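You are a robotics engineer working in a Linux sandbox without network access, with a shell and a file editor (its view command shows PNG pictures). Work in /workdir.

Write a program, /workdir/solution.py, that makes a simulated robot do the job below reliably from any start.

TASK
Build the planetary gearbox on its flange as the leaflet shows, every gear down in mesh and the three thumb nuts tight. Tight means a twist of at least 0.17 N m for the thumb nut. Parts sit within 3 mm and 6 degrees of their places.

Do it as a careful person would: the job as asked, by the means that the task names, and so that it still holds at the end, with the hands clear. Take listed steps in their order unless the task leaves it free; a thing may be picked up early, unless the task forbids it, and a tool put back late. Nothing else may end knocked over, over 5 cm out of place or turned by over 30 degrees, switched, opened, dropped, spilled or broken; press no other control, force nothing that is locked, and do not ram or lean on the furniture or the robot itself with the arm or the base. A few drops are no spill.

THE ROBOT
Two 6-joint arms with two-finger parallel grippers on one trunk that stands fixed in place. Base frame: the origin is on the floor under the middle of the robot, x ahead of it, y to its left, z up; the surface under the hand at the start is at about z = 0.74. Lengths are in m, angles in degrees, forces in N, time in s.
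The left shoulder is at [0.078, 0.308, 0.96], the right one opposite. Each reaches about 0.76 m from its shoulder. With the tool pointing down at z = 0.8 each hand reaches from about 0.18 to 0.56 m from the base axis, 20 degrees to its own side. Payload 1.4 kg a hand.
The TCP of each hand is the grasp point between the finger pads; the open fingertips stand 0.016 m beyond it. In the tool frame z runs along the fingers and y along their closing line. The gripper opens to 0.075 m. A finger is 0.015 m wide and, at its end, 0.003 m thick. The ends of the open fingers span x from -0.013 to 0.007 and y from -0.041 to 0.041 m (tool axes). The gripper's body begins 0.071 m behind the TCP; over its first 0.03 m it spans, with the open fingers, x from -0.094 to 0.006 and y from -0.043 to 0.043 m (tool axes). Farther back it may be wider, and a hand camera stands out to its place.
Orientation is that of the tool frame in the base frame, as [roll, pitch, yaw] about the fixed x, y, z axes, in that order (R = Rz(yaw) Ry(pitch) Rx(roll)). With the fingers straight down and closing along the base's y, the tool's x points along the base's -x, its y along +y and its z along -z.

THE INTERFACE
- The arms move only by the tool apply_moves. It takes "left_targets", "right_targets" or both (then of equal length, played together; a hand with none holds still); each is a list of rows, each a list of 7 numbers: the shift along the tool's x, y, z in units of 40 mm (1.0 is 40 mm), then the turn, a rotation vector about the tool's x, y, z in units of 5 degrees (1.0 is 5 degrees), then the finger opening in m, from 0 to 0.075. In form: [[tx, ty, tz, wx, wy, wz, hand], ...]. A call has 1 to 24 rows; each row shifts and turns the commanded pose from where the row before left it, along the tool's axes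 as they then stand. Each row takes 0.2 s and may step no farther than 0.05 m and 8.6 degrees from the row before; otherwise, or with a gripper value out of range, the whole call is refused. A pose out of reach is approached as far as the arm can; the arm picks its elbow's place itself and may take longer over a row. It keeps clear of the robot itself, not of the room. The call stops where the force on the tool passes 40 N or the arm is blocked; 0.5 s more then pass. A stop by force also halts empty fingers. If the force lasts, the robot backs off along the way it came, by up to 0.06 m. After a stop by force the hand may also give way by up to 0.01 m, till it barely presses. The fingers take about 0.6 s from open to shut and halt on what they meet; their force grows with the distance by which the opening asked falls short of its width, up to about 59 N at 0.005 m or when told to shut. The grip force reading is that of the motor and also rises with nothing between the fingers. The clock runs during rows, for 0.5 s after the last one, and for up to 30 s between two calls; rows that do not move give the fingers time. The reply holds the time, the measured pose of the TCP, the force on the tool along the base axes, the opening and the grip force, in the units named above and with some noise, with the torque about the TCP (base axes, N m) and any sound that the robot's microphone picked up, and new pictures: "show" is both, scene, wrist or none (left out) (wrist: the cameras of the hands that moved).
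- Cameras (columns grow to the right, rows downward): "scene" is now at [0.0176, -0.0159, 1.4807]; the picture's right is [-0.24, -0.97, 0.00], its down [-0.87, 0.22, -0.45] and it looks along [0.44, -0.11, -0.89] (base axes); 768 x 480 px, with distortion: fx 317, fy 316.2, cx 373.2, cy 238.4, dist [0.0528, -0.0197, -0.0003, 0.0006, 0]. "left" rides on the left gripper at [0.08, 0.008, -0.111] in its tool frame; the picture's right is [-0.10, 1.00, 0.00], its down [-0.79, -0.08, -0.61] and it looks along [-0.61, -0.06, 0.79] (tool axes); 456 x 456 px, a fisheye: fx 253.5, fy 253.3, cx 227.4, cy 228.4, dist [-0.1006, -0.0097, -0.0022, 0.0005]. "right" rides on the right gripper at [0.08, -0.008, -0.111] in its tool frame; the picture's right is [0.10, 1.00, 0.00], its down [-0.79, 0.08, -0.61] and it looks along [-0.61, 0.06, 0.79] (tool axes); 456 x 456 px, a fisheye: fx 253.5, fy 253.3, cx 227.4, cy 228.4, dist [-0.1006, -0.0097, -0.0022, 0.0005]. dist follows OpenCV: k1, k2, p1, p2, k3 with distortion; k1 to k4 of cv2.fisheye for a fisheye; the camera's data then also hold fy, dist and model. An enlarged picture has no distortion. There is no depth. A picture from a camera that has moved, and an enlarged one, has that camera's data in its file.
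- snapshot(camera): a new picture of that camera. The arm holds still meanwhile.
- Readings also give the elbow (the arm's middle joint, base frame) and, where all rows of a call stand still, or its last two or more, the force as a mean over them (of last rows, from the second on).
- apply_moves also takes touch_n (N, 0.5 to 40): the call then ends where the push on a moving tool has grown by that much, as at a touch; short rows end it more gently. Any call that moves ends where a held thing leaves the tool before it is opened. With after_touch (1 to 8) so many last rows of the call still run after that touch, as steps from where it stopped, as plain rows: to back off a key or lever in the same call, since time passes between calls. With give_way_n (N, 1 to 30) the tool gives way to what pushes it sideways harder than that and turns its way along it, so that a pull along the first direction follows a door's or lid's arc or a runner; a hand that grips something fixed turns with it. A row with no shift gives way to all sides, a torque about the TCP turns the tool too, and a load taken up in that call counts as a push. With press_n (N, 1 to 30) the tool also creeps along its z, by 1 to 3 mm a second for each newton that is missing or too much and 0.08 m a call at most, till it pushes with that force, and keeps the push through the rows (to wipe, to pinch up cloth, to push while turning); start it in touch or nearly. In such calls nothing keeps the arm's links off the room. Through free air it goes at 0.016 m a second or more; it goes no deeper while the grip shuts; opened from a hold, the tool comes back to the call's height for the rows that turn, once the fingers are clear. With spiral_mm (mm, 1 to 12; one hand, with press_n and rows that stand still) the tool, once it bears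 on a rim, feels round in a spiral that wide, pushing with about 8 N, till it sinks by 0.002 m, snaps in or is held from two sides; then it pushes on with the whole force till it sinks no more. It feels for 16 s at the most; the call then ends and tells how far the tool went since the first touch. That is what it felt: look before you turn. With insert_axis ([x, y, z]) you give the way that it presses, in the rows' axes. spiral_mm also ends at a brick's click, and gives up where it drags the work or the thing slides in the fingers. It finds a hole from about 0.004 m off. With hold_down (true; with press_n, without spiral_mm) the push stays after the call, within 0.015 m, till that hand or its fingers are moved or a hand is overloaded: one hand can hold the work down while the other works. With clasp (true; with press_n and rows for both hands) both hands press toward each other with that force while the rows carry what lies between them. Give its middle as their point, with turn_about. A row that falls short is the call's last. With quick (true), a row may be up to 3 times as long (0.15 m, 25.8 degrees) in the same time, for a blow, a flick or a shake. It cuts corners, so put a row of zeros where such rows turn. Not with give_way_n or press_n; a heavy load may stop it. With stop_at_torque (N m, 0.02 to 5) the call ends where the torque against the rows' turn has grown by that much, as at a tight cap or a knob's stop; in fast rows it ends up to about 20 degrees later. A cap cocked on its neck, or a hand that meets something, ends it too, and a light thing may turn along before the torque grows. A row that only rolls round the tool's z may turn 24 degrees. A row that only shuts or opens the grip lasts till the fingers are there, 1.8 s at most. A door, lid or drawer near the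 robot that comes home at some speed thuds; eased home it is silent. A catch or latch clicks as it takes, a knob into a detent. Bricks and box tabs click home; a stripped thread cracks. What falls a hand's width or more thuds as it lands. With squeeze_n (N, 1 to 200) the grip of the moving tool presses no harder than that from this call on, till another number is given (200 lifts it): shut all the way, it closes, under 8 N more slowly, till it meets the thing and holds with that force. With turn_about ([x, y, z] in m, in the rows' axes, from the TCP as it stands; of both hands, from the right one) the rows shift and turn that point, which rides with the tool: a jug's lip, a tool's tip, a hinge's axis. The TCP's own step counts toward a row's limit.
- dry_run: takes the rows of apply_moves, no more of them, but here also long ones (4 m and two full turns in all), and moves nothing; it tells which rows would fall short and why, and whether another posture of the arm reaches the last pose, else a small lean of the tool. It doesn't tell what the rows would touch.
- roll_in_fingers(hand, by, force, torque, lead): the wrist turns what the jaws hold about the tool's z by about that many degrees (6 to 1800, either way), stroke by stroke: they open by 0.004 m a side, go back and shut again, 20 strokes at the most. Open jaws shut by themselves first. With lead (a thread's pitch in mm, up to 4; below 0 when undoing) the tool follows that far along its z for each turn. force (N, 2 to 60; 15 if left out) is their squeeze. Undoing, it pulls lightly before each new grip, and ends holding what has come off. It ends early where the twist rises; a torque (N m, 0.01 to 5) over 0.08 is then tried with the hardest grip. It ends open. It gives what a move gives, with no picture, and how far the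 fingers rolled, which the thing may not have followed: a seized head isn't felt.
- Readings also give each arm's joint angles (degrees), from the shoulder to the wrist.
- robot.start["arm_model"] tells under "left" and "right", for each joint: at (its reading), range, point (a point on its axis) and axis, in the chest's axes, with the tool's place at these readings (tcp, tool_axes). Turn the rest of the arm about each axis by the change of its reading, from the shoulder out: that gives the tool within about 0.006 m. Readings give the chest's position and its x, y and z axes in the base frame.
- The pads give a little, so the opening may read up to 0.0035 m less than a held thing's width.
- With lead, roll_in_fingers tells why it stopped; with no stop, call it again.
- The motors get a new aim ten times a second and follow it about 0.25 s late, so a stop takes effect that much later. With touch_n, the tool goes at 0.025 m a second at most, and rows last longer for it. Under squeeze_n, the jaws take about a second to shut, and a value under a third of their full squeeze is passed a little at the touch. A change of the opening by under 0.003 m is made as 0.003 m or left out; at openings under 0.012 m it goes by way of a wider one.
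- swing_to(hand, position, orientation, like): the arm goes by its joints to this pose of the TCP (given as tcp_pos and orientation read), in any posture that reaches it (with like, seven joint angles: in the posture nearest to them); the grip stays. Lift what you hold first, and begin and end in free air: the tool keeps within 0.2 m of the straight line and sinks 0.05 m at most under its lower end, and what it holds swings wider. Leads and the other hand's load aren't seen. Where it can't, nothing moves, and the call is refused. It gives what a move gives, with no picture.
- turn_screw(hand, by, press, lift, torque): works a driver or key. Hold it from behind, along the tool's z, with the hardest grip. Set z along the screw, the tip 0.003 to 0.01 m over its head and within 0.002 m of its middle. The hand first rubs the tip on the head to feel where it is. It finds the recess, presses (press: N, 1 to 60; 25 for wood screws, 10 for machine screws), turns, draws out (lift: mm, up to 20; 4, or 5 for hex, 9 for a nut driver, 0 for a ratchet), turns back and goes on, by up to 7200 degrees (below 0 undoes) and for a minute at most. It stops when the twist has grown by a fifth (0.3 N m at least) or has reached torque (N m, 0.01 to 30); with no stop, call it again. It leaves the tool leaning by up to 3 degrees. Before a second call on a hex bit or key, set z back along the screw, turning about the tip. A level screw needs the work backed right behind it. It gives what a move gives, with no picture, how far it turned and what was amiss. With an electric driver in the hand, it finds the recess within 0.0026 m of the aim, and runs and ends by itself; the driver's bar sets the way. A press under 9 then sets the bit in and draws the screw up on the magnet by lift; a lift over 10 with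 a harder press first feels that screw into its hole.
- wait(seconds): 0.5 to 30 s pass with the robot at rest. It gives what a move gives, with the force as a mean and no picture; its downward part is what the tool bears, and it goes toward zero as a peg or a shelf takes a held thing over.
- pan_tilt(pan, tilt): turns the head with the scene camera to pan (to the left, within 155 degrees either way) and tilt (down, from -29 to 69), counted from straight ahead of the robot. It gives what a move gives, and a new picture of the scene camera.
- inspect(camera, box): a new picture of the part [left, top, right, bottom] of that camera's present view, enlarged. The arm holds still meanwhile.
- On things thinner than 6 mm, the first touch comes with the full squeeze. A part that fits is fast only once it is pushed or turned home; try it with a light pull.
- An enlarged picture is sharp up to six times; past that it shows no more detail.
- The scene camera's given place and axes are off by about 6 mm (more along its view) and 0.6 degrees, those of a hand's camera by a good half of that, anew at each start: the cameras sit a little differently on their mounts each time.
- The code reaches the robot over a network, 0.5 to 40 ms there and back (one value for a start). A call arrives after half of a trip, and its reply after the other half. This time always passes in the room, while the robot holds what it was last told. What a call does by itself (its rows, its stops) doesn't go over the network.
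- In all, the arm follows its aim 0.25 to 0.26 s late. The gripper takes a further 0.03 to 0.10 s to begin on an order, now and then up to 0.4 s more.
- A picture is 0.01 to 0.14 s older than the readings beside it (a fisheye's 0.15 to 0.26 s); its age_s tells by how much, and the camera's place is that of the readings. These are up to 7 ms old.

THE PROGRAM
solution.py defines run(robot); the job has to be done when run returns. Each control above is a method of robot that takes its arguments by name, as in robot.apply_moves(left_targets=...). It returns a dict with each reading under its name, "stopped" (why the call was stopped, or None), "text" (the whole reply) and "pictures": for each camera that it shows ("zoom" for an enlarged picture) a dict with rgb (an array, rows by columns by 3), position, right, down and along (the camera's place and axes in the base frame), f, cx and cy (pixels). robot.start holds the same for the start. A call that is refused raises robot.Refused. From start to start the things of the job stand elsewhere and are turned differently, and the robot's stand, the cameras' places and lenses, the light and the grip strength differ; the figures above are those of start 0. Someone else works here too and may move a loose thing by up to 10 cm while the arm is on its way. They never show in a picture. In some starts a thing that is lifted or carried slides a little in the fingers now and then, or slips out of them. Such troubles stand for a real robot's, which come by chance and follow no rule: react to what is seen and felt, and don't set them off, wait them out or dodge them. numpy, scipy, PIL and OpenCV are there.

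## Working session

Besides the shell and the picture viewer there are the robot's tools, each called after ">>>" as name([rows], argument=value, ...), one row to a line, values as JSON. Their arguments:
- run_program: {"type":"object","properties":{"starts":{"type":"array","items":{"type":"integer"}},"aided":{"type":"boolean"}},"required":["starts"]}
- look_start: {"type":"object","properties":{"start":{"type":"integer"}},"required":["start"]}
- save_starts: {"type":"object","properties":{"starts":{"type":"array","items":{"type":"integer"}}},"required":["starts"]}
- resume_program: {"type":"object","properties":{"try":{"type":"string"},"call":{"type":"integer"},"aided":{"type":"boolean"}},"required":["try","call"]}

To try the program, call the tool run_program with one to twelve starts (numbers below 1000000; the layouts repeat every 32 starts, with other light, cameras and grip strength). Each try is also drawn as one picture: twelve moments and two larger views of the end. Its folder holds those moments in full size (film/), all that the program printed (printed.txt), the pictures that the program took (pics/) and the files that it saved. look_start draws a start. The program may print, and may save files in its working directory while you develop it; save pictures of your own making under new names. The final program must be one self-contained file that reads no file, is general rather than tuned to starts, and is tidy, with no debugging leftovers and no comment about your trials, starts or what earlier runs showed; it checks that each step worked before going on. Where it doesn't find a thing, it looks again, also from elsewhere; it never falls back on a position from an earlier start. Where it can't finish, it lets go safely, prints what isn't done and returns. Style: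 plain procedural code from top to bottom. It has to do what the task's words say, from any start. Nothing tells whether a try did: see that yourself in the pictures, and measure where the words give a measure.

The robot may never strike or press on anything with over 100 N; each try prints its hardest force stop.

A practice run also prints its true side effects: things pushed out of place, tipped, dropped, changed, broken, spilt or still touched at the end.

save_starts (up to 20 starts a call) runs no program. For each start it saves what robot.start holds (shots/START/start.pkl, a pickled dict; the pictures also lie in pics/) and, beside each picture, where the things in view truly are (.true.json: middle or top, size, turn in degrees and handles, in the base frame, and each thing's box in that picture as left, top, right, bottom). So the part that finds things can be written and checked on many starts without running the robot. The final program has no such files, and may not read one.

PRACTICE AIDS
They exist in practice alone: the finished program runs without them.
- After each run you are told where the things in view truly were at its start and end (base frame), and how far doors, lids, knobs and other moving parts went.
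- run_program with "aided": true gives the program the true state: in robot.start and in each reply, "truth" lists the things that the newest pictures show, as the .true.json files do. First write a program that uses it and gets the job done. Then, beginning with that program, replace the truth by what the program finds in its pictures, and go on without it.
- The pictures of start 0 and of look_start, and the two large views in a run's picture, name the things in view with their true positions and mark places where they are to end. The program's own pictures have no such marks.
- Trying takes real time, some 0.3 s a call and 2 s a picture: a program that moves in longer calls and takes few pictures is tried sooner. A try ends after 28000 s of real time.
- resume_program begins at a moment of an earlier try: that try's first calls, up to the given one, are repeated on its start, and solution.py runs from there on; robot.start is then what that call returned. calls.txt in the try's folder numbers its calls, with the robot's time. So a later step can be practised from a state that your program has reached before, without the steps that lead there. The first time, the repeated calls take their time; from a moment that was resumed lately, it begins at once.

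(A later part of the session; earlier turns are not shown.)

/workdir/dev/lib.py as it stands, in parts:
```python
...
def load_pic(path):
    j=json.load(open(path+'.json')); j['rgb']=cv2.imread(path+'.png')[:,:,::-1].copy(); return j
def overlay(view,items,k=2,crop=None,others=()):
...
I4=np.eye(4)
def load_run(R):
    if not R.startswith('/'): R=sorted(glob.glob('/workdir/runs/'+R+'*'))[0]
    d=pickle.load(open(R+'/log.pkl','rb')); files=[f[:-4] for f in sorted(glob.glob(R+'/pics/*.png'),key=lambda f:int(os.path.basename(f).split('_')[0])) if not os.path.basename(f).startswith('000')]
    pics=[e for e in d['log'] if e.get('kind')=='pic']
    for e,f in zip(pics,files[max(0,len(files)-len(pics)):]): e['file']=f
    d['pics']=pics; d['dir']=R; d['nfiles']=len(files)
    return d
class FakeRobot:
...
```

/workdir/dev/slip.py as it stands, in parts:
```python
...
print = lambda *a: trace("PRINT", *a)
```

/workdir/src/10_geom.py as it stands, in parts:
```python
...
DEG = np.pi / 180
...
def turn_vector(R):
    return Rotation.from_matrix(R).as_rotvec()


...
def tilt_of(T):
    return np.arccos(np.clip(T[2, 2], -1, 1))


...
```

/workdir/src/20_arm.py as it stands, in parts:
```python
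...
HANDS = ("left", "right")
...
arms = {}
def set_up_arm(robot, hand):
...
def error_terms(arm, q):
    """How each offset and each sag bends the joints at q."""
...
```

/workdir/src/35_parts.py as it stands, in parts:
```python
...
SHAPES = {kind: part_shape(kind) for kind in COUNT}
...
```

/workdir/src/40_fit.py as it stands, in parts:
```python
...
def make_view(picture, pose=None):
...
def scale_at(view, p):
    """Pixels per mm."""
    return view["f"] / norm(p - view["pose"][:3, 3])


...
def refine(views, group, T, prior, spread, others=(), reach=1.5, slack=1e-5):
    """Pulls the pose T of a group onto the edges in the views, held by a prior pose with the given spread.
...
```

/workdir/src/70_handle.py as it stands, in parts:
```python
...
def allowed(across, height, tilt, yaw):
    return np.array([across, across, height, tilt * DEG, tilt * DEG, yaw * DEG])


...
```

View /tmp/p.png

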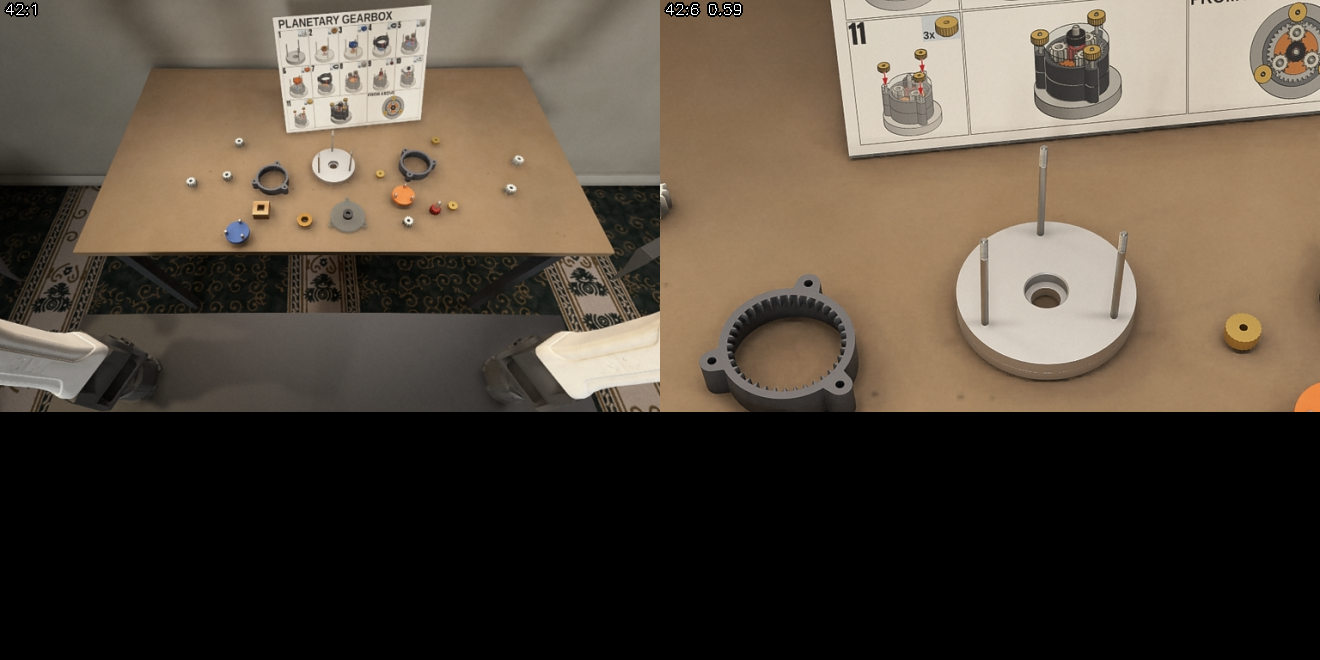

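```bash
cd /workdir && cat > /tmp/t.py <<'EOF'
import sys; sys.path.insert(0,'/workdir/dev')
exec(open('/workdir/dev/lib.py').read())
d=load_run('025_start42')
f=[f for f in d['log'] if f.get('kind')=='fit' and f['n']==6][0]
e=[p for p in d['pics'] if p['n']==6][0]; v=make_view(load_pic(e['file']),f['pose']); g=[(SHAPES['flange'],I4)]
T=f['T']; ims=[overlay(v,[(g,T)],3,600)]
print(scale_at(v,T[:3,3]), v['noise'])
for i in range(4):
    T,s,_=refine([v],g,T,T,allowed(30,30,2,10),reach=3); print(s,T[:3,3],tilt_of(T)/DEG,turn_vector(T[:3,:3])/DEG)
ims.append(overlay(v,[(g,T)],3,600))
cv2.imwrite('/tmp/p.png',np.hstack(ims))
print([t for t in e['truth'] if 'flange' in t['name']])
for r in sorted(glob.glob('/workdir/runs/02[35]_start*')):
    d=pickle.load(open(r+'/log.pkl','rb')); cam={p['n']:p['camera'] for p in d['log'] if p.get('kind')=='pic'}
    F=[f for f in d['log'] if f.get('kind')=='fit' and cam[f['n']]=='scene' and f['group'][0][0]=='flange']
    print(r[-11:],'%.2f z %.0f'%(F[0]['support'],F[0]['T'][2,3]),np.array([f['support'] for f in F[1:] if f['support']>0.42][:12]))
EOF
python3 /tmp/t.py | cut -c1-300
```

```text
1.6688840236937765 0.4717298448085785
0.8228795341953695 [599.13 -36.95 763.96] 0.8316531135396192 [-0.12 -0.82  3.48]
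0.8229512560973478 [599.11 -36.95 763.98] 0.8332972092323551 [-0.12 -0.82  3.49]
0.8229313963276907 [599.11 -36.95 763.98] 0.8330505193706528 [-0.12 -0.82  3.49]
0.8229320362861713 [599.11 -36.95 763.98] 0.8330588721040296 [-0.12 -0.82  3.49]
[{'name': 'gearbox flange', 'centre': [0.589, -0.034, 0.791], 'size': [0.12, 0.12, 0.103], 'yaw': 34.0, 'tilt': 0, 'foot_top_z': [0.74, 0.843]}]
/023_start0 0.84 z 740 [0.84 0.65 0.63 0.65 0.75 0.74 0.73 0.74 0.73 0.73 0.73 0.73]
/023_start1 0.82 z 747 [0.46 0.85 0.74]
023_start10 0.83 z 739 [0.76 0.72 0.7 ]
023_start11 0.88 z 739 [0.72 0.7  0.72 0.73 0.7  0.74 0.72 0.69 0.73 0.73 0.7  0.72]
/023_start2 0.86 z 749 [0.67]
/023_start3 0.81 z 725 [0.7  0.71 0.7  0.7  0.7 ]
/023_start4 0.89 z 754 [0.77 0.77 0.69 0.69 0.69 0.69 0.69 0.69]
/023_start5 0.85 z 751 []
/023_start6 0.84 z 746 [0.66 0.7  0.71 0.7  0.7 ]
/023_start7 0.83 z 732 [0.82 0.87]
/023_start8 0.84 z 741 [0.72 0.73 0.72 0.71 0.73 0.72 0.73 0.73 0.71 0.72 0.72 0.71]
/023_start9 0.83 z 745 [0.86 0.74 0.69]
025_start32 0.85 z 750 [0.85 0.88 0.88 0.82 0.81 0.82 0.89 0.89 0.89 0.89 0.89 0.89]
025_start33 0.81 z 739 [0.81 0.86 0.86 0.85 0.86 0.86 0.86 0.87 0.74 0.74 0.74 0.74]
025_start34 0.85 z 734 [0.87 0.87 0.87 0.87 0.87 0.87 0.87 0.87 0.87 0.87 0.87 0.88]
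025_start35 0.86 z 750 [0.86 0.86 0.86 0.65 0.75 0.75 0.76 0.75 0.71 0.69 0.68 0.67]
025_start36 0.85 z 742 []
025_start37 0.86 z 739 [0.86 0.87 0.87 0.87 0.87 0.87 0.87 0.87 0.87 0.87]
025_start38 0.85 z 732 [0.76 0.73 0.72 0.73 0.73 0.73 0.73 0.73 0.72 0.72 0.73 0.73]
025_start39 0.80 z 752 [0.8  0.84 0.85 0.84 0.84 0.83 0.84 0.84 0.83 0.83 0.83 0.83]
025_start40 0.84 z 737 [0.84 0.84 0.84 0.84 0.75 0.76 0.75 0.76 0.77 0.71 0.76 0.76]
025_start41 0.83 z 727 [0.82 0.81 0.82 0.83 0.82 0.82 0.83 0.82 0.82 0.83 0.82 0.82]
025_start42 0.59 z 750 [0.56 0.56 0.58 0.56 0.58 0.57 0.55 0.61 0.57 0.57 0.59 0.59]
025_start43 0.88 z 739 [0.87 0.87 0.74 0.74 0.69 0.68]
```

View /tmp/p.png

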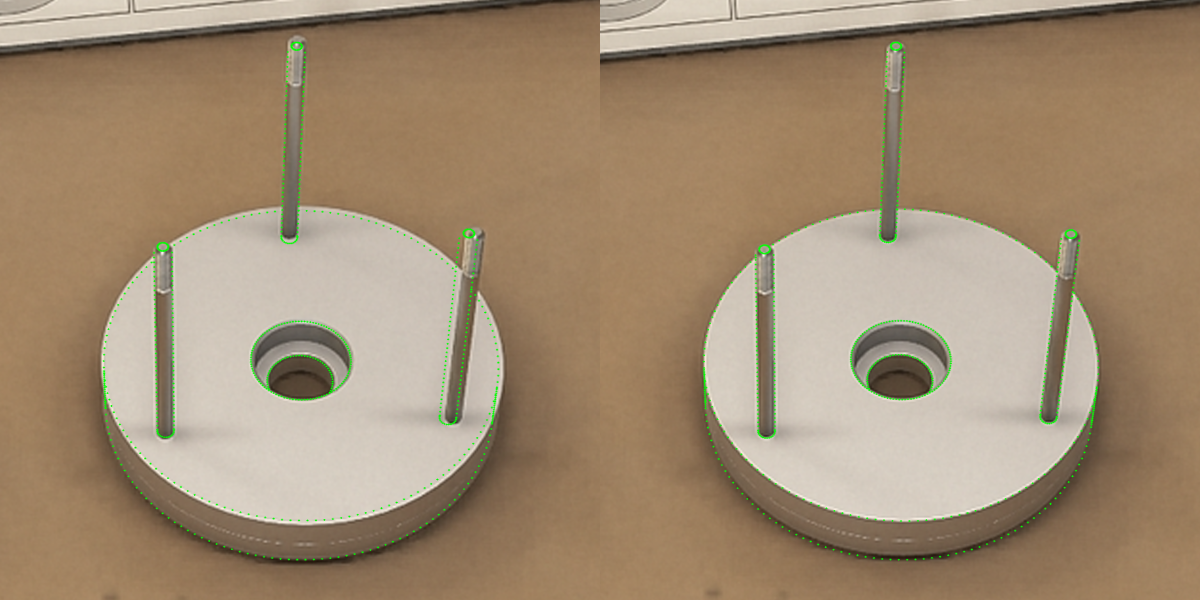

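```bash
cd /workdir && cat > /tmp/t.py <<'EOF'
import sys; sys.path.insert(0,'/workdir/dev')
exec(open('/workdir/dev/lib.py').read())
for r in sorted(glob.glob('/workdir/runs/02[35]_start*')):
    d=pickle.load(open(r+'/log.pkl','rb'))
    for h in HANDS: set_up_arm(FakeRobot(d['start']),h)
    E=[p for p in d['log'] if p.get('kind')=='pic'][-1]['errors']
    for h in HANDS:
        M=[e for e in d['log'] if e.get('kind')=='move' and e['hand']==h]
        e=max(M,key=lambda e:e['q'][3])
        if e['q'][3]>80*DEG: print(r[-11:],h,'q',(e['q']/DEG).round(),'lag %.1f'%((e['path'][-1]-e['q'])[3]/DEG),'offs',error_terms(arms[h],e['q'])@E[h][:11]/DEG)
EOF
python3 /tmp/t.py | cut -c1-300; grep -B12 'SETBACK the work is out' runs/025_start39/log.txt | grep -E 'BUILD|travel'; grep BUILD runs/025_start39/log.txt | head -2; grep BUILD runs/025_start38/log.txt | sed -n 7,8p
```

```text
/023_start0 left q [32. 58. 37. 84. 92. 67.] lag -0.6 offs [ 0.68  0.12  0.34  0.07 -1.55  0.68]
/023_start0 right q [34. 56. 42. 83. 88. 66.] lag 0.6 offs [ 0.06 -0.06  0.13 -0.82  1.85  1.92]
/023_start1 left q [ 21.  59.  37.  86.  90. -66.] lag 1.0 offs [ 0.25  0.01  0.02 -1.14 -0.05 -2.64]
/023_start1 right q [35. 54. 47. 81. 89. 69.] lag -0.1 offs [ 0.22  0.1   0.01 -1.84  0.85 -0.32]
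023_start10 left q [ 30.  58.  38.  84.  90. -70.] lag -0.3 offs [ 0.56 -0.01  0.44  0.19  0.41  2.47]
023_start11 left q [ 38.  56.  42.  84.  88. -71.] lag 1.1 offs [ 0.62 -0.21  0.47 -2.07  2.79  2.77]
023_start11 right q [-24.  12.  88.  80.  90. -24.] lag 0.0 offs [ 0.14 -0.32  0.36 -0.78 -0.09  2.33]
/023_start2 left q [-32.  60.  73.  84.  68.  27.] lag 0.1 offs [ 0.39  0.27 -0.62 -3.03  0.28  1.84]
/023_start2 right q [ 33.  55.  42.  83.  91. -68.] lag -0.3 offs [ 0.18  0.07  0.84 -1.57 -0.6   0.19]
/023_start3 left q [31. 17. 81. 82. 89. 31.] lag 0.1 offs [-0.1  -0.41  0.16 -2.41  0.05 -0.92]
/023_start3 right q [42. 12. 85. 83. 90. 41.] lag -0.0 offs [ 0.49  0.07 -0.33 -1.61  0.66 -0.77]
/023_start4 left q [45. 19. 79. 82. 90. 44.] lag 0.1 offs [ 0.44 -0.49  0.57 -2.41  1.86 -2.31]
/023_start5 right q [45. 59. 36. 86. 91. 70.] lag 0.4 offs [ 0.24 -0.05  0.74 -0.89 -0.83 -2.64]
/023_start6 left q [46. 20. 77. 83. 90. 45.] lag 0.0 offs [ 0.11 -0.12  0.13  1.37 -2.99 -2.89]
/023_start6 right q [39. 59. 36. 86. 90. -1.] lag -0.6 offs [-0.26  0.23  0.68 -0.93  0.12  1.59]
/023_start7 left q [ 36.  55.  46.  84.  88. -65.] lag 0.9 offs [ 0.89 -0.72  1.17 -4.43  1.86 -3.24]
/023_start7 right q [11.  7. 87. 86. 89. 11.] lag 0.1 offs [-0.   -0.2   0.44  1.23 -0.66 -1.6 ]
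/023_start8 left q [ 23.  56.  41.  84.  93. -71.] lag -0.3 offs [-1.09  0.32 -0.54 -1.08 -2.93  3.98]
/023_start9 left q [12. 57. 54. 83. 86. 16.] lag 0.8 offs [-0.99  1.03 -1.94 -1.17 -3.76  2.23]
/023_start9 right q [ 25.  59.  35.  86.  90. -65.] lag -0.3 offs [ 0.54 -0.01  0.48 -0.49  0.1  -2.95]
025_start32 left q [ 57.  56.  41.  83.  91. -80.] lag -0.1 offs [-0.79  0.11  0.    0.11 -1.86  0.61]
025_start32 right q [-54.  59.  56.  85.  66.  41.] lag -0.2 offs [ 0.3  -0.23  0.42 -1.03  1.86  2.04]
025_start33 left q [27. 59. 37. 85. 90. 70.] lag 0.3 offs [-0.37 -0.08  0.19 -1.28  0.17 -2.39]
025_start33 right q [38. 66. 36. 83. 82. 20.] lag 0.5 offs [ 0.63  0.21 -0.52 -1.67  0.53 -0.27]
025_start34 left q [-16.  54.  65.  85.  86.  -5.] lag -0.0 offs [ 0.    0.31 -0.75 -2.85  0.22  1.69]
025_start34 right q [31. 56. 40. 85. 91.  0.] lag 0.1 offs [ 0.3  -0.02  0.6  -1.37 -0.76  0.25]
025_start35 left q [ -1.  58.  43.  81.  90. -74.] lag 1.1 offs [ 0.03 -0.31  0.34 -2.56 -0.07 -0.82]
025_start35 right q [24. 54. 43. 84. 90.  0.] lag 1.0 offs [ 0.27 -0.08  0.27 -1.83  0.42 -0.75]
025_start36 left q [43. 15. 83. 81. 90. 43.] lag 0.1 offs [ 0.79 -0.46  0.34 -2.33  1.61 -2.2 ]
025_start36 right q [44. 55. 43. 80. 90. 70.] lag -0.3 offs [-0.61  0.24  0.48  1.01 -0.2  -1.94]
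025_start37 left q [-16.  52.  72.  82.  90.  44.] lag 4.3 offs [-0.58  0.25  0.02  4.81  0.16 -0.73]
025_start37 right q [45. 60. 34. 87. 91. 71.] lag -0.3 offs [-0.05  0.25  0.14 -0.72 -1.12 -2.71]
025_start38 left q [-23.   7.  88.  85.  90. -23.] lag 0.0 offs [-0.76  0.02  0.09  1.27 -3.08 -2.91]
025_start38 right q [39. 58. 37. 85. 90. -1.] lag -0.3 offs [ 0.16 -0.15  0.81 -0.99 -0.22  1.34]
025_start39 left q [41. 56. 45. 85. 89. 70.] lag -0.3 offs [ 0.76  0.77 -1.87 -3.02  1.75 -3.15]
025_start39 right q [ 16.  61.  32.  85.  91. -66.] lag 1.2 offs [-0.23  0.27 -0.08  1.52 -0.81 -1.64]
025_start40 left q [-32.   6.  89.  85.  90. -31.] lag 0.0 offs [-0.39  0.07 -0.55 -1.05 -2.97  3.82]
025_start40 right q [40. 61. 31. 82. 90.  1.] lag -0.1 offs [-0.91  0.61 -0.37  2.83  0.15 -0.94]
025_start41 left q [11. 58. 48. 86. 84. 12.] lag 0.0 offs [-1.14  0.48 -0.83 -1.68 -3.94  2.28]
025_start41 right q [30. 60. 34. 86. 90. 70.] lag -0.3 offs [ 0.08  0.31 -0.3  -0.52  0.24 -2.93]
025_start42 left q [ 30.  58.  37.  84.  90. -70.] lag 0.7 offs [-0.36  0.09  0.6  -0.27  0.29  2.49]
025_start42 right q [-10.  43.  82.  84.  82. -20.] lag 0.8 offs [-0.31  0.56 -0.36  4.04  0.27 -0.02]
025_start43 left q [45. 64. 32. 85. 88. 98.] lag 0.8 offs [ 0.45 -0.27  0.4  -2.01  2.78  2.57]
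025_start43 right q [-13.  51.  49.  80.  90.  -3.] lag 0.7 offs [ 0.14 -0.29  0.59 -0.77 -0.15  2.34]
 288.1 p47     travel left 135 0 0 spare 2.24 rows 28 [351.84 -70.97 886.51]
 264.5 p45  BUILD 0 bush left [537.88 257.08] lean 0.00 twist 86.51
 356.6 p78  BUILD 0 bush right [312.94  72.09] lean 0.00 twist 10.16
 596.6 p99  BUILD 6 orange right [ 306.37 -331.81] lean 8.00 twist 9.75
 665.2 p114 BUILD 6 orange left [286.66 -14.39] lean 0.00 twist -22.87
```

```bash
cd /workdir; cat build.sh; wc -l src/*
```

```text
#!/bin/bash
# build.sh [extra files]  -> debug build;  build.sh final -> stripped build
cd /workdir
if [ "$1" = final ]; then cat $(grep -L '^#DBGFILE' src/*.py) | grep -v '#DBG' > solution.py
else cat src/*.py "$@" > solution.py; fi
python3 -m py_compile solution.py && wc -l solution.py; date
     7 src/00_head.py
    72 src/05_dbg.py
    70 src/10_geom.py
   293 src/20_arm.py
   126 src/30_shapes.py
   171 src/35_parts.py
   212 src/40_fit.py
   121 src/50_look.py
   211 src/55_survey.py
   267 src/60_plan.py
   296 src/70_handle.py
   216 src/80_build.py
    94 src/85_nuts.py
   129 src/87_hunt.py
   125 src/90_run.py
  2410 total
```

```bash
cd /workdir; cat src/00_head.py src/05_dbg.py src/10_geom.py src/20_arm.py
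```

```text
"""Builds the planetary gearbox of the leaflet on its flange."""
import functools

import cv2
import numpy as np
from scipy.spatial import ConvexHull
from scipy.spatial.transform import Rotation
#DBGFILE
import pickle, time, traceback
LOG = []
TXT = []
CUR = {"tag": "", "pic": 0, "truth": None}


def trace(*a):
    t = max([x.get("t", 0) for x in arms.values()] + [0])
    TXT.append("%6.1f p%-3d " % (t, CUR["pic"]) + " ".join(
        np.array2string(x, precision=2, suppress_small=True, max_line_width=300) if isinstance(x, np.ndarray)
        else "%.2f" % x if isinstance(x, float) else str(x) for x in a))


def trace_move(arm, piece, reply):
    LOG.append(dict(kind="move", tag=CUR["tag"], hand=arm["hand"], t=reply["t"], path=np.array(piece), q=arm["q"].copy(), width=arm["width"], grip=arm["grip"],
                    force=arm["force"], moment=arm["moment"], stopped=reply["stopped"]))
    extra = [k for k in reply if "sound" in k or "heard" in k]
    if reply["stopped"] or extra:
        trace("STOP/SOUND", arm["hand"], reply["stopped"], [(k, reply[k]) for k in extra])


def trace_picture(camera, reply, **more):
    CUR["pic"] += 1
    CUR["truth"] = reply.get("truth")
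    LOG.append(dict(kind="pic", tag=CUR["tag"], camera=camera, n=CUR["pic"], truth=reply.get("truth"),
                    q={h: a["q"].copy() for h, a in arms.items()}, aim={h: a["aim"].copy() for h, a in arms.items()}, errors={h: a["errors"].copy() for h, a in arms.items()}, mount={h: a["mount"] for h, a in arms.items()}, tool={h: tool_now(a) for h, a in arms.items()}, width={h: a["width"] for h, a in arms.items()}, **more))


def trace_end(robot):
    pickle.dump(dict(log=LOG, start={k: v for k, v in robot.start.items()}), open("log.pkl", "wb"))
    open("log.txt", "w").write("\n".join(TXT) + "\n")


SC = np.array([1, 1, 1, np.pi / 180, np.pi / 180, np.pi / 180])


def trace_fit(view, group, T, others, support, note=""):
    P, D = visible_edges(view, group, T, others)
    kinds = lambda items: [s.get("kind") for s, *_ in items]
    LOG.append(dict(kind="fit", tag=CUR["tag"], n=view.get("number"), pixels=project(view, apply(T, P)).astype(np.float32), support=support, note=note, T=T, pose=view["pose"],
                    group=list(zip(kinds(group), [p for _, p in group])), others=list(zip(kinds(others), [p for _, p in others])),
                    blockers=list(zip(kinds(view["blockers"]), [b[1] for b in view["blockers"]]))))


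class Counting:
    def __init__(self, robot):
        self.robot, self.calls, self.start, self.Refused = robot, 0, robot.start, robot.Refused

    def __getattr__(self, name):
        def call(**options):
            self.calls += 1
            return getattr(self.robot, name)(**options)
        return call


def checkpoint(robot):
    state = dict(arms={h: {k: v for k, v in a.items() if k != "robot"} for h, a in arms.items()}, things=things, scene=scene, work=work)
    for a in state["arms"].values():
        a["lens"] = dict(a["lens"], image=np.zeros((456, 456, 0)))
    pickle.dump(state, open("state_%04d.pkl" % robot.calls, "wb"))
    trace("CHECKPOINT", robot.calls, "built", len(stack()))
    trace_end(robot)


def restore(robot, blob):
    import base64, zlib
    state = pickle.loads(zlib.decompress(base64.b64decode(blob)))
    arms.update({h: dict(a, robot=robot) for h, a in state["arms"].items()})
    things[:] = state["things"]
    scene.update(state["scene"])
    work.update(state["work"])


# ---------------------------------------------------------------- geometry (mm and radians)

DEG = np.pi / 180
UP = np.array([0.0, 0.0, 1.0])


def turn(vector):
    return cv2.Rodrigues(np.asarray(vector, float))[0]


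def turn_vector(R):
    return Rotation.from_matrix(R).as_rotvec()


def frame(p=(0, 0, 0), R=np.eye(3)):
    T = np.eye(4)
    T[:3, :3], T[:3, 3] = R, p
    return T


def upright(x=0.0, y=0.0, z=0.0, yaw=0.0):
    return frame((x, y, z), turn((0, 0, yaw)))


def inverse(T):
    return frame(-T[:3, :3].T @ T[:3, 3], T[:3, :3].T)


def apply(T, P):
    return np.asarray(P, float) @ T[:3, :3].T + T[:3, 3]


def shifted(T, d):
    return frame(T[:3, 3] + d, T[:3, :3])


def nudged(T, d):
    """T shifted by d[:3] and turned about its own origin by d[3:], both in the outer frame's axes."""
    return frame(T[:3, 3] + d[:3], turn(d[3:]) @ T[:3, :3])


def difference(A, B):
    """The nudge that takes B to A."""
    return np.r_[A[:3, 3] - B[:3, 3], turn_vector(A[:3, :3] @ B[:3, :3].T)]


def yaw_of(T):
    return np.arctan2(T[1, 0] - T[0, 1], T[0, 0] + T[1, 1])


def tilt_of(T):
    return np.arccos(np.clip(T[2, 2], -1, 1))


def wrap(angle, period=2 * np.pi):
    return (angle + period / 2) % period - period / 2


def polar(radius, angle, z=0.0):
    return np.array([radius * np.cos(angle), radius * np.sin(angle), z])


def norm(v):
    return np.linalg.norm(v, axis=-1)


def unit(v):
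    return v / np.maximum(norm(v), 1e-12)[..., None]


# ---------------------------------------------------------------- the arms: where they are

HANDS = ("left", "right")
JOINTS = [0, 1, 3, 4, 5, 6]
POINTING_DOWN = np.diag([-1.0, 1.0, -1.0])
OPEN, EMPTY = 75.0, 6.0
TABLE = 740.0
# The share of a motor's lag behind its aim by which the link in turn lags behind the motor's reading.
GIVE = np.array([0.3, 0.05, 0.04, 0.09, 0.14, 0.12])
# How far an aim must lead each joint to overcome its friction, upward and downward.
PLAY = np.array([[0.45, 1.2, 0.85, 0.85, 0.72, 0.8], [-0.45, -1.45, -1.2, -0.72, -0.72, -0.8]]) * DEG
STIFFNESS = np.array([80, 80, 80, 8, 8, 8]) * 1000.0  # N mm per radian
# What each arm learns from its pictures: six joint offsets, five sags, a shift of its foot, and how the landmark that it looks at is off.
USUAL_ERRORS = np.r_[np.zeros(6), np.array([0.2, 0.9, 0.2, 1.4, 1.2]) * DEG, np.zeros(9)]
ERROR_SPREAD = np.r_[np.array([1.2, 1.5, 1.5, 2, 2, 2, 0.4, 0.5, 0.5, 0.7, 0.7]) * DEG, 8, 8, 1.5, 3, 3, 2.5, np.array([0.25, 0.25, 5]) * DEG]
arms = {}


def set_up_arm(robot, hand):
    start = robot.start
    model = start["arm_model"][hand]
    chest = np.array(start["chest position"]) * 1000
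    tool = frame(np.array(model["tcp"]) * 1000 + chest, Rotation.from_matrix(np.array(model["tool_axes"]).T).as_matrix())
    arm = {"hand": hand, "side": 1 if hand == "left" else -1, "robot": robot, "tool": tool, "sent": tool,
           "at": np.array(model["at"])[JOINTS] * DEG, "limits": np.array(model["range"])[JOINTS] * DEG,
           "points": np.array(model["point"])[JOINTS] * 1000 + chest, "axes": unit(np.array(model["axis"])[JOINTS]),
           "grip": OPEN, "lens": make_view(start["pictures"][hand]), "play": PLAY.copy(), "held": None, "parked": False, "calibrated": False,
           "errors": USUAL_ERRORS.copy(), "doubt": np.diag(ERROR_SPREAD ** 2), "landmark": None}
    arm["aim"] = arm["at"].copy()
    arm["mount"] = arm["given mount"] = inverse(tool) @ arm["lens"]["given"]
    arms[hand] = arm
    take_readings(arm, start)


def chain(arm, q):
    """The tool's pose at the joint angles q, with each joint's point and axis."""
    R, p, points, axes = np.eye(3), np.zeros(3), [], []
    for point, axis, angle in zip(arm["points"], arm["axes"], q - arm["at"]):
        points.append(R @ point + p)
        axes.append(R @ axis)
        R = R @ turn(axis * angle)
        p = points[-1] - R @ point
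    return frame(p, R) @ arm["tool"], np.array(points), np.array(axes)


def read_pose(arm, q):
    return chain(arm, q)[0]


def jacobian(arm, q, p=None):
    """How a frame at p (the TCP if left out) that rides with the tool moves with each joint."""
    T, points, axes = chain(arm, q)
    return np.vstack([np.cross(axes, (T[:3, 3] if p is None else p) - points).T, axes.T])


def error_terms(arm, q):
    """How each offset and each sag bends the joints at q."""
    T, points, axes = chain(arm, q)
    hand, loaded = apply(T, [-30, 0, -110]), [1, 1, 2, 3, 4]
    terms = np.eye(6, 11)
    terms[loaded, range(6, 11)] = np.cross(np.array([hand, points[2], hand, hand, hand]) - points[loaded], axes[loaded])[:, 2] / 300
    return terms


def true_pose(arm, q):
    return shifted(read_pose(arm, q + error_terms(arm, q) @ arm["errors"][:11]), arm["errors"][11:14])


def tool_now(arm):
    return true_pose(arm, arm["now"])


def joints_for(arm, T, q):
    """Joint readings near q at which the tool truly is at T, or None where it can't get there with room to spare."""
    scale = np.array([1, 1, 1, 200, 200, 200.0])
    for _ in range(25):
        miss = difference(T, true_pose(arm, q)) * scale
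        if norm(miss) < 0.03:
            return q if within_limits(arm, q) else None
        J = jacobian(arm, q) * scale[:, None]
        step = np.linalg.solve(J.T @ J + 20 * np.eye(6), J.T @ miss)
        q = q + step * min(1, 0.5 / np.abs(step).max())
    return None


def clear_of_trunk(T):
    wrist, camera = apply(T, [(-44, 0, -132), (80, 0, -111)])
    return (wrist[0] > 246 or abs(wrist[1]) > 300) and (camera[0] > 195 or abs(camera[1]) > 400 or camera[2] > 1000)


def reachable(arm, T):
    """As joints_for, from the posture that the arm usually has there."""
    if not clear_of_trunk(T):
        return None
    way, side = bearing(arm, T[:3, 3]), arm["side"]
    return joints_for(arm, T, np.array([-side * way, 45 * DEG, 75 * DEG, 50 * DEG, 90 * DEG, side * wrap(heading_of(T) - way)]))


def within_limits(arm, q, spare=2.5 * DEG):
    return bool((q > arm["limits"][:, 0] + spare).all() and (q < arm["limits"][:, 1] - spare).all() and q[2] > 29 * DEG)


def take_readings(arm, reply):
    """The joint readings are rounded coarsely, so they are sharpened with the reading of the tool's pose."""
    hand = arm["hand"]
    q = np.array(reply[hand + "_joint angles"])[JOINTS] * DEG
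    T = frame(np.array(reply[hand + "_tcp_pos"]) * 1000, Rotation.from_euler("xyz", reply[hand + "_orientation"], degrees=True).as_matrix())
    weight = np.array([10, 10, 10, 2000, 2000, 2000])
    J = np.vstack([jacobian(arm, q) * weight[:, None], 2000 * np.eye(6)])
    arm["q"] = q + np.linalg.lstsq(J, np.r_[difference(T, read_pose(arm, q)) * weight, np.zeros(6)], rcond=None)[0]
    arm["now"] = arm["q"] - GIVE * (arm["aim"] - arm["q"]).clip(-6 * DEG, 6 * DEG)
    LOG.append(dict(kind="read", hand=hand, q=q, T=T))  #DBG
    arm["width"] = reply[hand + "_width"] * 1000
    arm["squeeze"] = reply[hand + "_finger_force"]
    arm["force"] = np.array(reply.get(hand + "_mean force", reply[hand + "_wrist_force"]))  #DBG
    arm["moment"] = np.array(reply[hand + "_moment"])
    arm["t"] = reply["t"]  #DBG


def tool_pose(p, yaw, lean=0.0):
    """The tool pointing down at p, its camera looking toward yaw, its tips swung forward by lean."""
    return frame(p, turn((0, 0, yaw)) @ turn((0, -lean, 0)) @ POINTING_DOWN)


def heading_of(T):
    return np.arctan2(-T[0, 1], T[1, 1])


def bearing(arm, p):
    return np.arctan2(p[1] - arm["points"][0][1], p[0] - arm["points"][0][0])


def distance_from(arm, p):
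    return norm(p[..., :2] - arm["points"][0][:2])


def out_from(arm, radius, angle, z):
    return arm["points"][0] * [1, 1, 0] + polar(radius, angle, z)


# ---------------------------------------------------------------- the arms: moving them against their friction

def send(arm, aims, grip=None, **options):
    """Plays joint aims as rows. Returns why the robot stopped, or None."""
    arm["grip"] = arm["grip"] if grip is None else float(np.clip(grip, 0, OPEN))
    path = [arm["aim"]]
    for q in aims:
        d, last = difference(read_pose(arm, q), read_pose(arm, path[-1])), path[-1]
        count = int(max(norm(d[:3]) / 45, norm(d[3:]) / (8 * DEG))) + 1
        path += [last + (q - last) * k / count for k in range(1, count + 1)]
    for first in range(1, len(path), 24):
        rows, piece = [], path[first:first + 24]
        for q in piece:
            T = read_pose(arm, q)
            step = inverse(arm["sent"]) @ T
            rows.append([*map(float, step[:3, 3] / 40), *map(float, turn_vector(step[:3, :3]) / (5 * DEG)), arm["grip"] / 1000])
            arm["sent"] = T
        reply = arm["robot"].apply_moves(**{arm["hand"] + "_targets": rows}, **options)
        arm["aim"] = piece[-1].copy()
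        take_readings(arm, reply)
        trace_move(arm, piece, reply)  #DBG
        reached = min(range(first, first + len(piece)), key=lambda row: norm(path[row] - arm["q"])) if reply["stopped"] else len(path) + 1
        arm["a moment ago"] = path[np.clip(reached - 2, 0, len(path) - 1)]
        if reply["stopped"]:
            regain_aim(arm)
            return reply["stopped"]
    return None


def regain_aim(arm):
    """After a call that moved the aim by itself, sets it to where the arm stands."""
    arm["aim"] = arm["q"].copy()
    arm["sent"] = read_pose(arm, arm["aim"])
    angles = Rotation.from_matrix(arm["sent"][:3, :3]).as_euler("xyz", degrees=True)
    try:
        reply = arm["robot"].swing_to(hand=arm["hand"], position=(arm["sent"][:3, 3] / 1000).tolist(), orientation=angles.tolist(),
                                      like=np.insert(arm["aim"] / DEG, 2, 0).tolist())
    except arm["robot"].Refused:
        trace("STOP swing refused")  #DBG
        reply = arm["robot"].wait(seconds=0.5)
    take_readings(arm, reply)


def resting_aim(arm, q):
    return q + arm["play"].mean(0)


def leading_aim(arm, q, way):
    return q + np.where(way > 0, arm["play"][0], np.where(way < 0, arm["play"][1], arm["play"].mean(0)))


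def relax(arm, rows=2, grip=None):
    """Sets the aim to the middle of each joint's play, where the joints neither creep nor push."""
    return send(arm, [resting_aim(arm, arm["now"])] * rows, grip)


def drive(arm, path, grip=None, hold=2, free=True, press=0.0):
    """Follows a path of joint angles, with the aim leading each joint by its play. In free air it learns that play.

    With press it also bears down with so many newtons."""
    marks, way, ways = arm["now"].copy(), np.zeros(6), []
    for q in path:
        moved = np.where(way * (q - marks) > 0, way, np.sign(q - marks) * (np.abs(q - marks) > 0.15 * DEG))
        marks, way = np.where(moved != 0, q, marks), np.where(moved != 0, moved, way)
        ways.append(way)
    begin = arm["now"]
    loaded = lambda q: q - press * jacobian(arm, q)[2] / STIFFNESS
    aims = [leading_aim(arm, loaded(q), w) for q, w in zip(path, ways[1:] + ways[-1:])]
    stopped = send(arm, [resting_aim(arm, loaded(begin)) / 2 + leading_aim(arm, loaded(begin), ways[0]) / 2] + aims + aims[-1:] * hold, grip)
    if free and hold and not stopped:
        if (np.abs(arm["aim"] - arm["q"]) > 2.2 * np.abs(PLAY).max(0) + 0.7 * DEG).any():
            trace("STOP fell short", (arm["aim"] - arm["q"]) / DEG)  #DBG
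            regain_aim(arm)
            return "the arm fell short"
        recent = (path[-1] - ([begin] + path)[-min(4, len(path) + 1)]) * way > 0.5 * DEG
        for joint in np.flatnonzero(recent):
            side = int(way[joint] < 0)
            lag = np.clip(arm["aim"][joint] - arm["now"][joint], *np.sort(PLAY[side, joint] * np.array([-0.2, 2.0])))
            arm["play"][side, joint] += 0.3 * (lag - arm["play"][side, joint])
    return stopped


def eased(count):
    """Shares of a way that begins and ends gently, for about so many full steps."""
    speeds = np.minimum(np.minimum(np.arange(1, count + 3), np.arange(count + 2, 0, -1)), 3.0)
    return np.cumsum(speeds) / speeds.sum()


def straight_path(arm, A, B, q, step=12.0):
    """Joint angles that take the tool straight from A to B, or None."""
    d, path = difference(B, A), []
    for share in eased(int(max(norm(d[:3]) / step, norm(d[3:]) / (5 * DEG)))):
        q = joints_for(arm, nudged(A, d * share), q)
        if q is None:
            return None
        path.append(q)
    return path


def joint_path(arm, a, b):
    d = difference(read_pose(arm, b), read_pose(arm, a))
    count = max(norm(d[:3]) / 35, norm(d[3:]) / (6.5 * DEG), np.abs(b - a).max() / (8 * DEG))
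    return [a + (b - a) * share for share in eased(int(count))]


def go_straight(arm, T, step=12.0, grip=None, hold=2, free=True):
    """Returns whether the tool could go the whole way."""
    path = straight_path(arm, tool_now(arm), T, arm["now"], step)
    return path is not None and not drive(arm, path, grip, hold, free)


SMALL_STEP_NOISE = np.array([0.1, 0.28, 0.28, 0.1, 0.06, 0.06]) * DEG
CHOICES = [np.array([k >> j & 1 for j in range(6)], bool) for k in range(64)]


def trim_joints(arm, change):
    """Small changes are made by a short kick of the aim, larger ones by a step."""
    kick = (np.abs(change) < 0.45 * DEG) & (SMALL_STEP_NOISE < 0.2 * DEG)
    rest = resting_aim(arm, arm["now"] + change)
    step = leading_aim(arm, arm["now"] + change, change)
    kicked = rest + np.sign(change) * np.array([0.8, 0, 0, 1.1, 0.95, 1.05]) * DEG + change * [1.1, 0, 0, 1.6, 1.8, 1.7]
    steps = [np.where(kick, rest, step)] * (0 if (kick | (change == 0)).all() else 3)
    send(arm, steps + [np.where(kick, kicked, step), rest, rest])


def settle(arm, T, point, allowed, last_joint=None):
    """Trims the joints till a point of the tool is where T puts it, within the allowed shifts and turns.

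    What last_joint would have to do for that is left for later. Returns how many trims it took."""
    for trims in range(8):
        here, there = tool_now(arm) @ frame(point), T @ frame(point)
        miss = difference(there, here) / allowed
        J = jacobian(arm, arm["now"], here[:3, 3]) / allowed[:, None]
        if last_joint is not None:
            across = np.eye(6) - np.outer(unit(J[:, last_joint]), unit(J[:, last_joint]))
            miss, J = across @ miss, across @ J
        options = []
        for chosen in CHOICES:
            if last_joint is None or not chosen[last_joint]:
                change = np.zeros(6)
                change[chosen] = np.linalg.lstsq(J[:, chosen], miss, rcond=None)[0]
                noise = (SMALL_STEP_NOISE + 0.12 * np.abs(change).clip(0, DEG)) * chosen * norm(J.T)
                options.append((norm(miss - J @ change) ** 2 + 0.7 * norm(noise) ** 2, change))
        cost, change = min(options, key=lambda option: option[0])
        if norm(miss) < 1 or cost > norm(miss) ** 2 - 0.35:
            break
        before = arm["now"]  #DBG
        trim_joints(arm, change)
        LOG.append(dict(kind="trim", want=change, got=arm["now"] - before, hand=arm["hand"], tag=CUR["tag"]))  #DBG
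    trace("   settled", trims, miss * allowed / SC)  #DBG
    return trims
```

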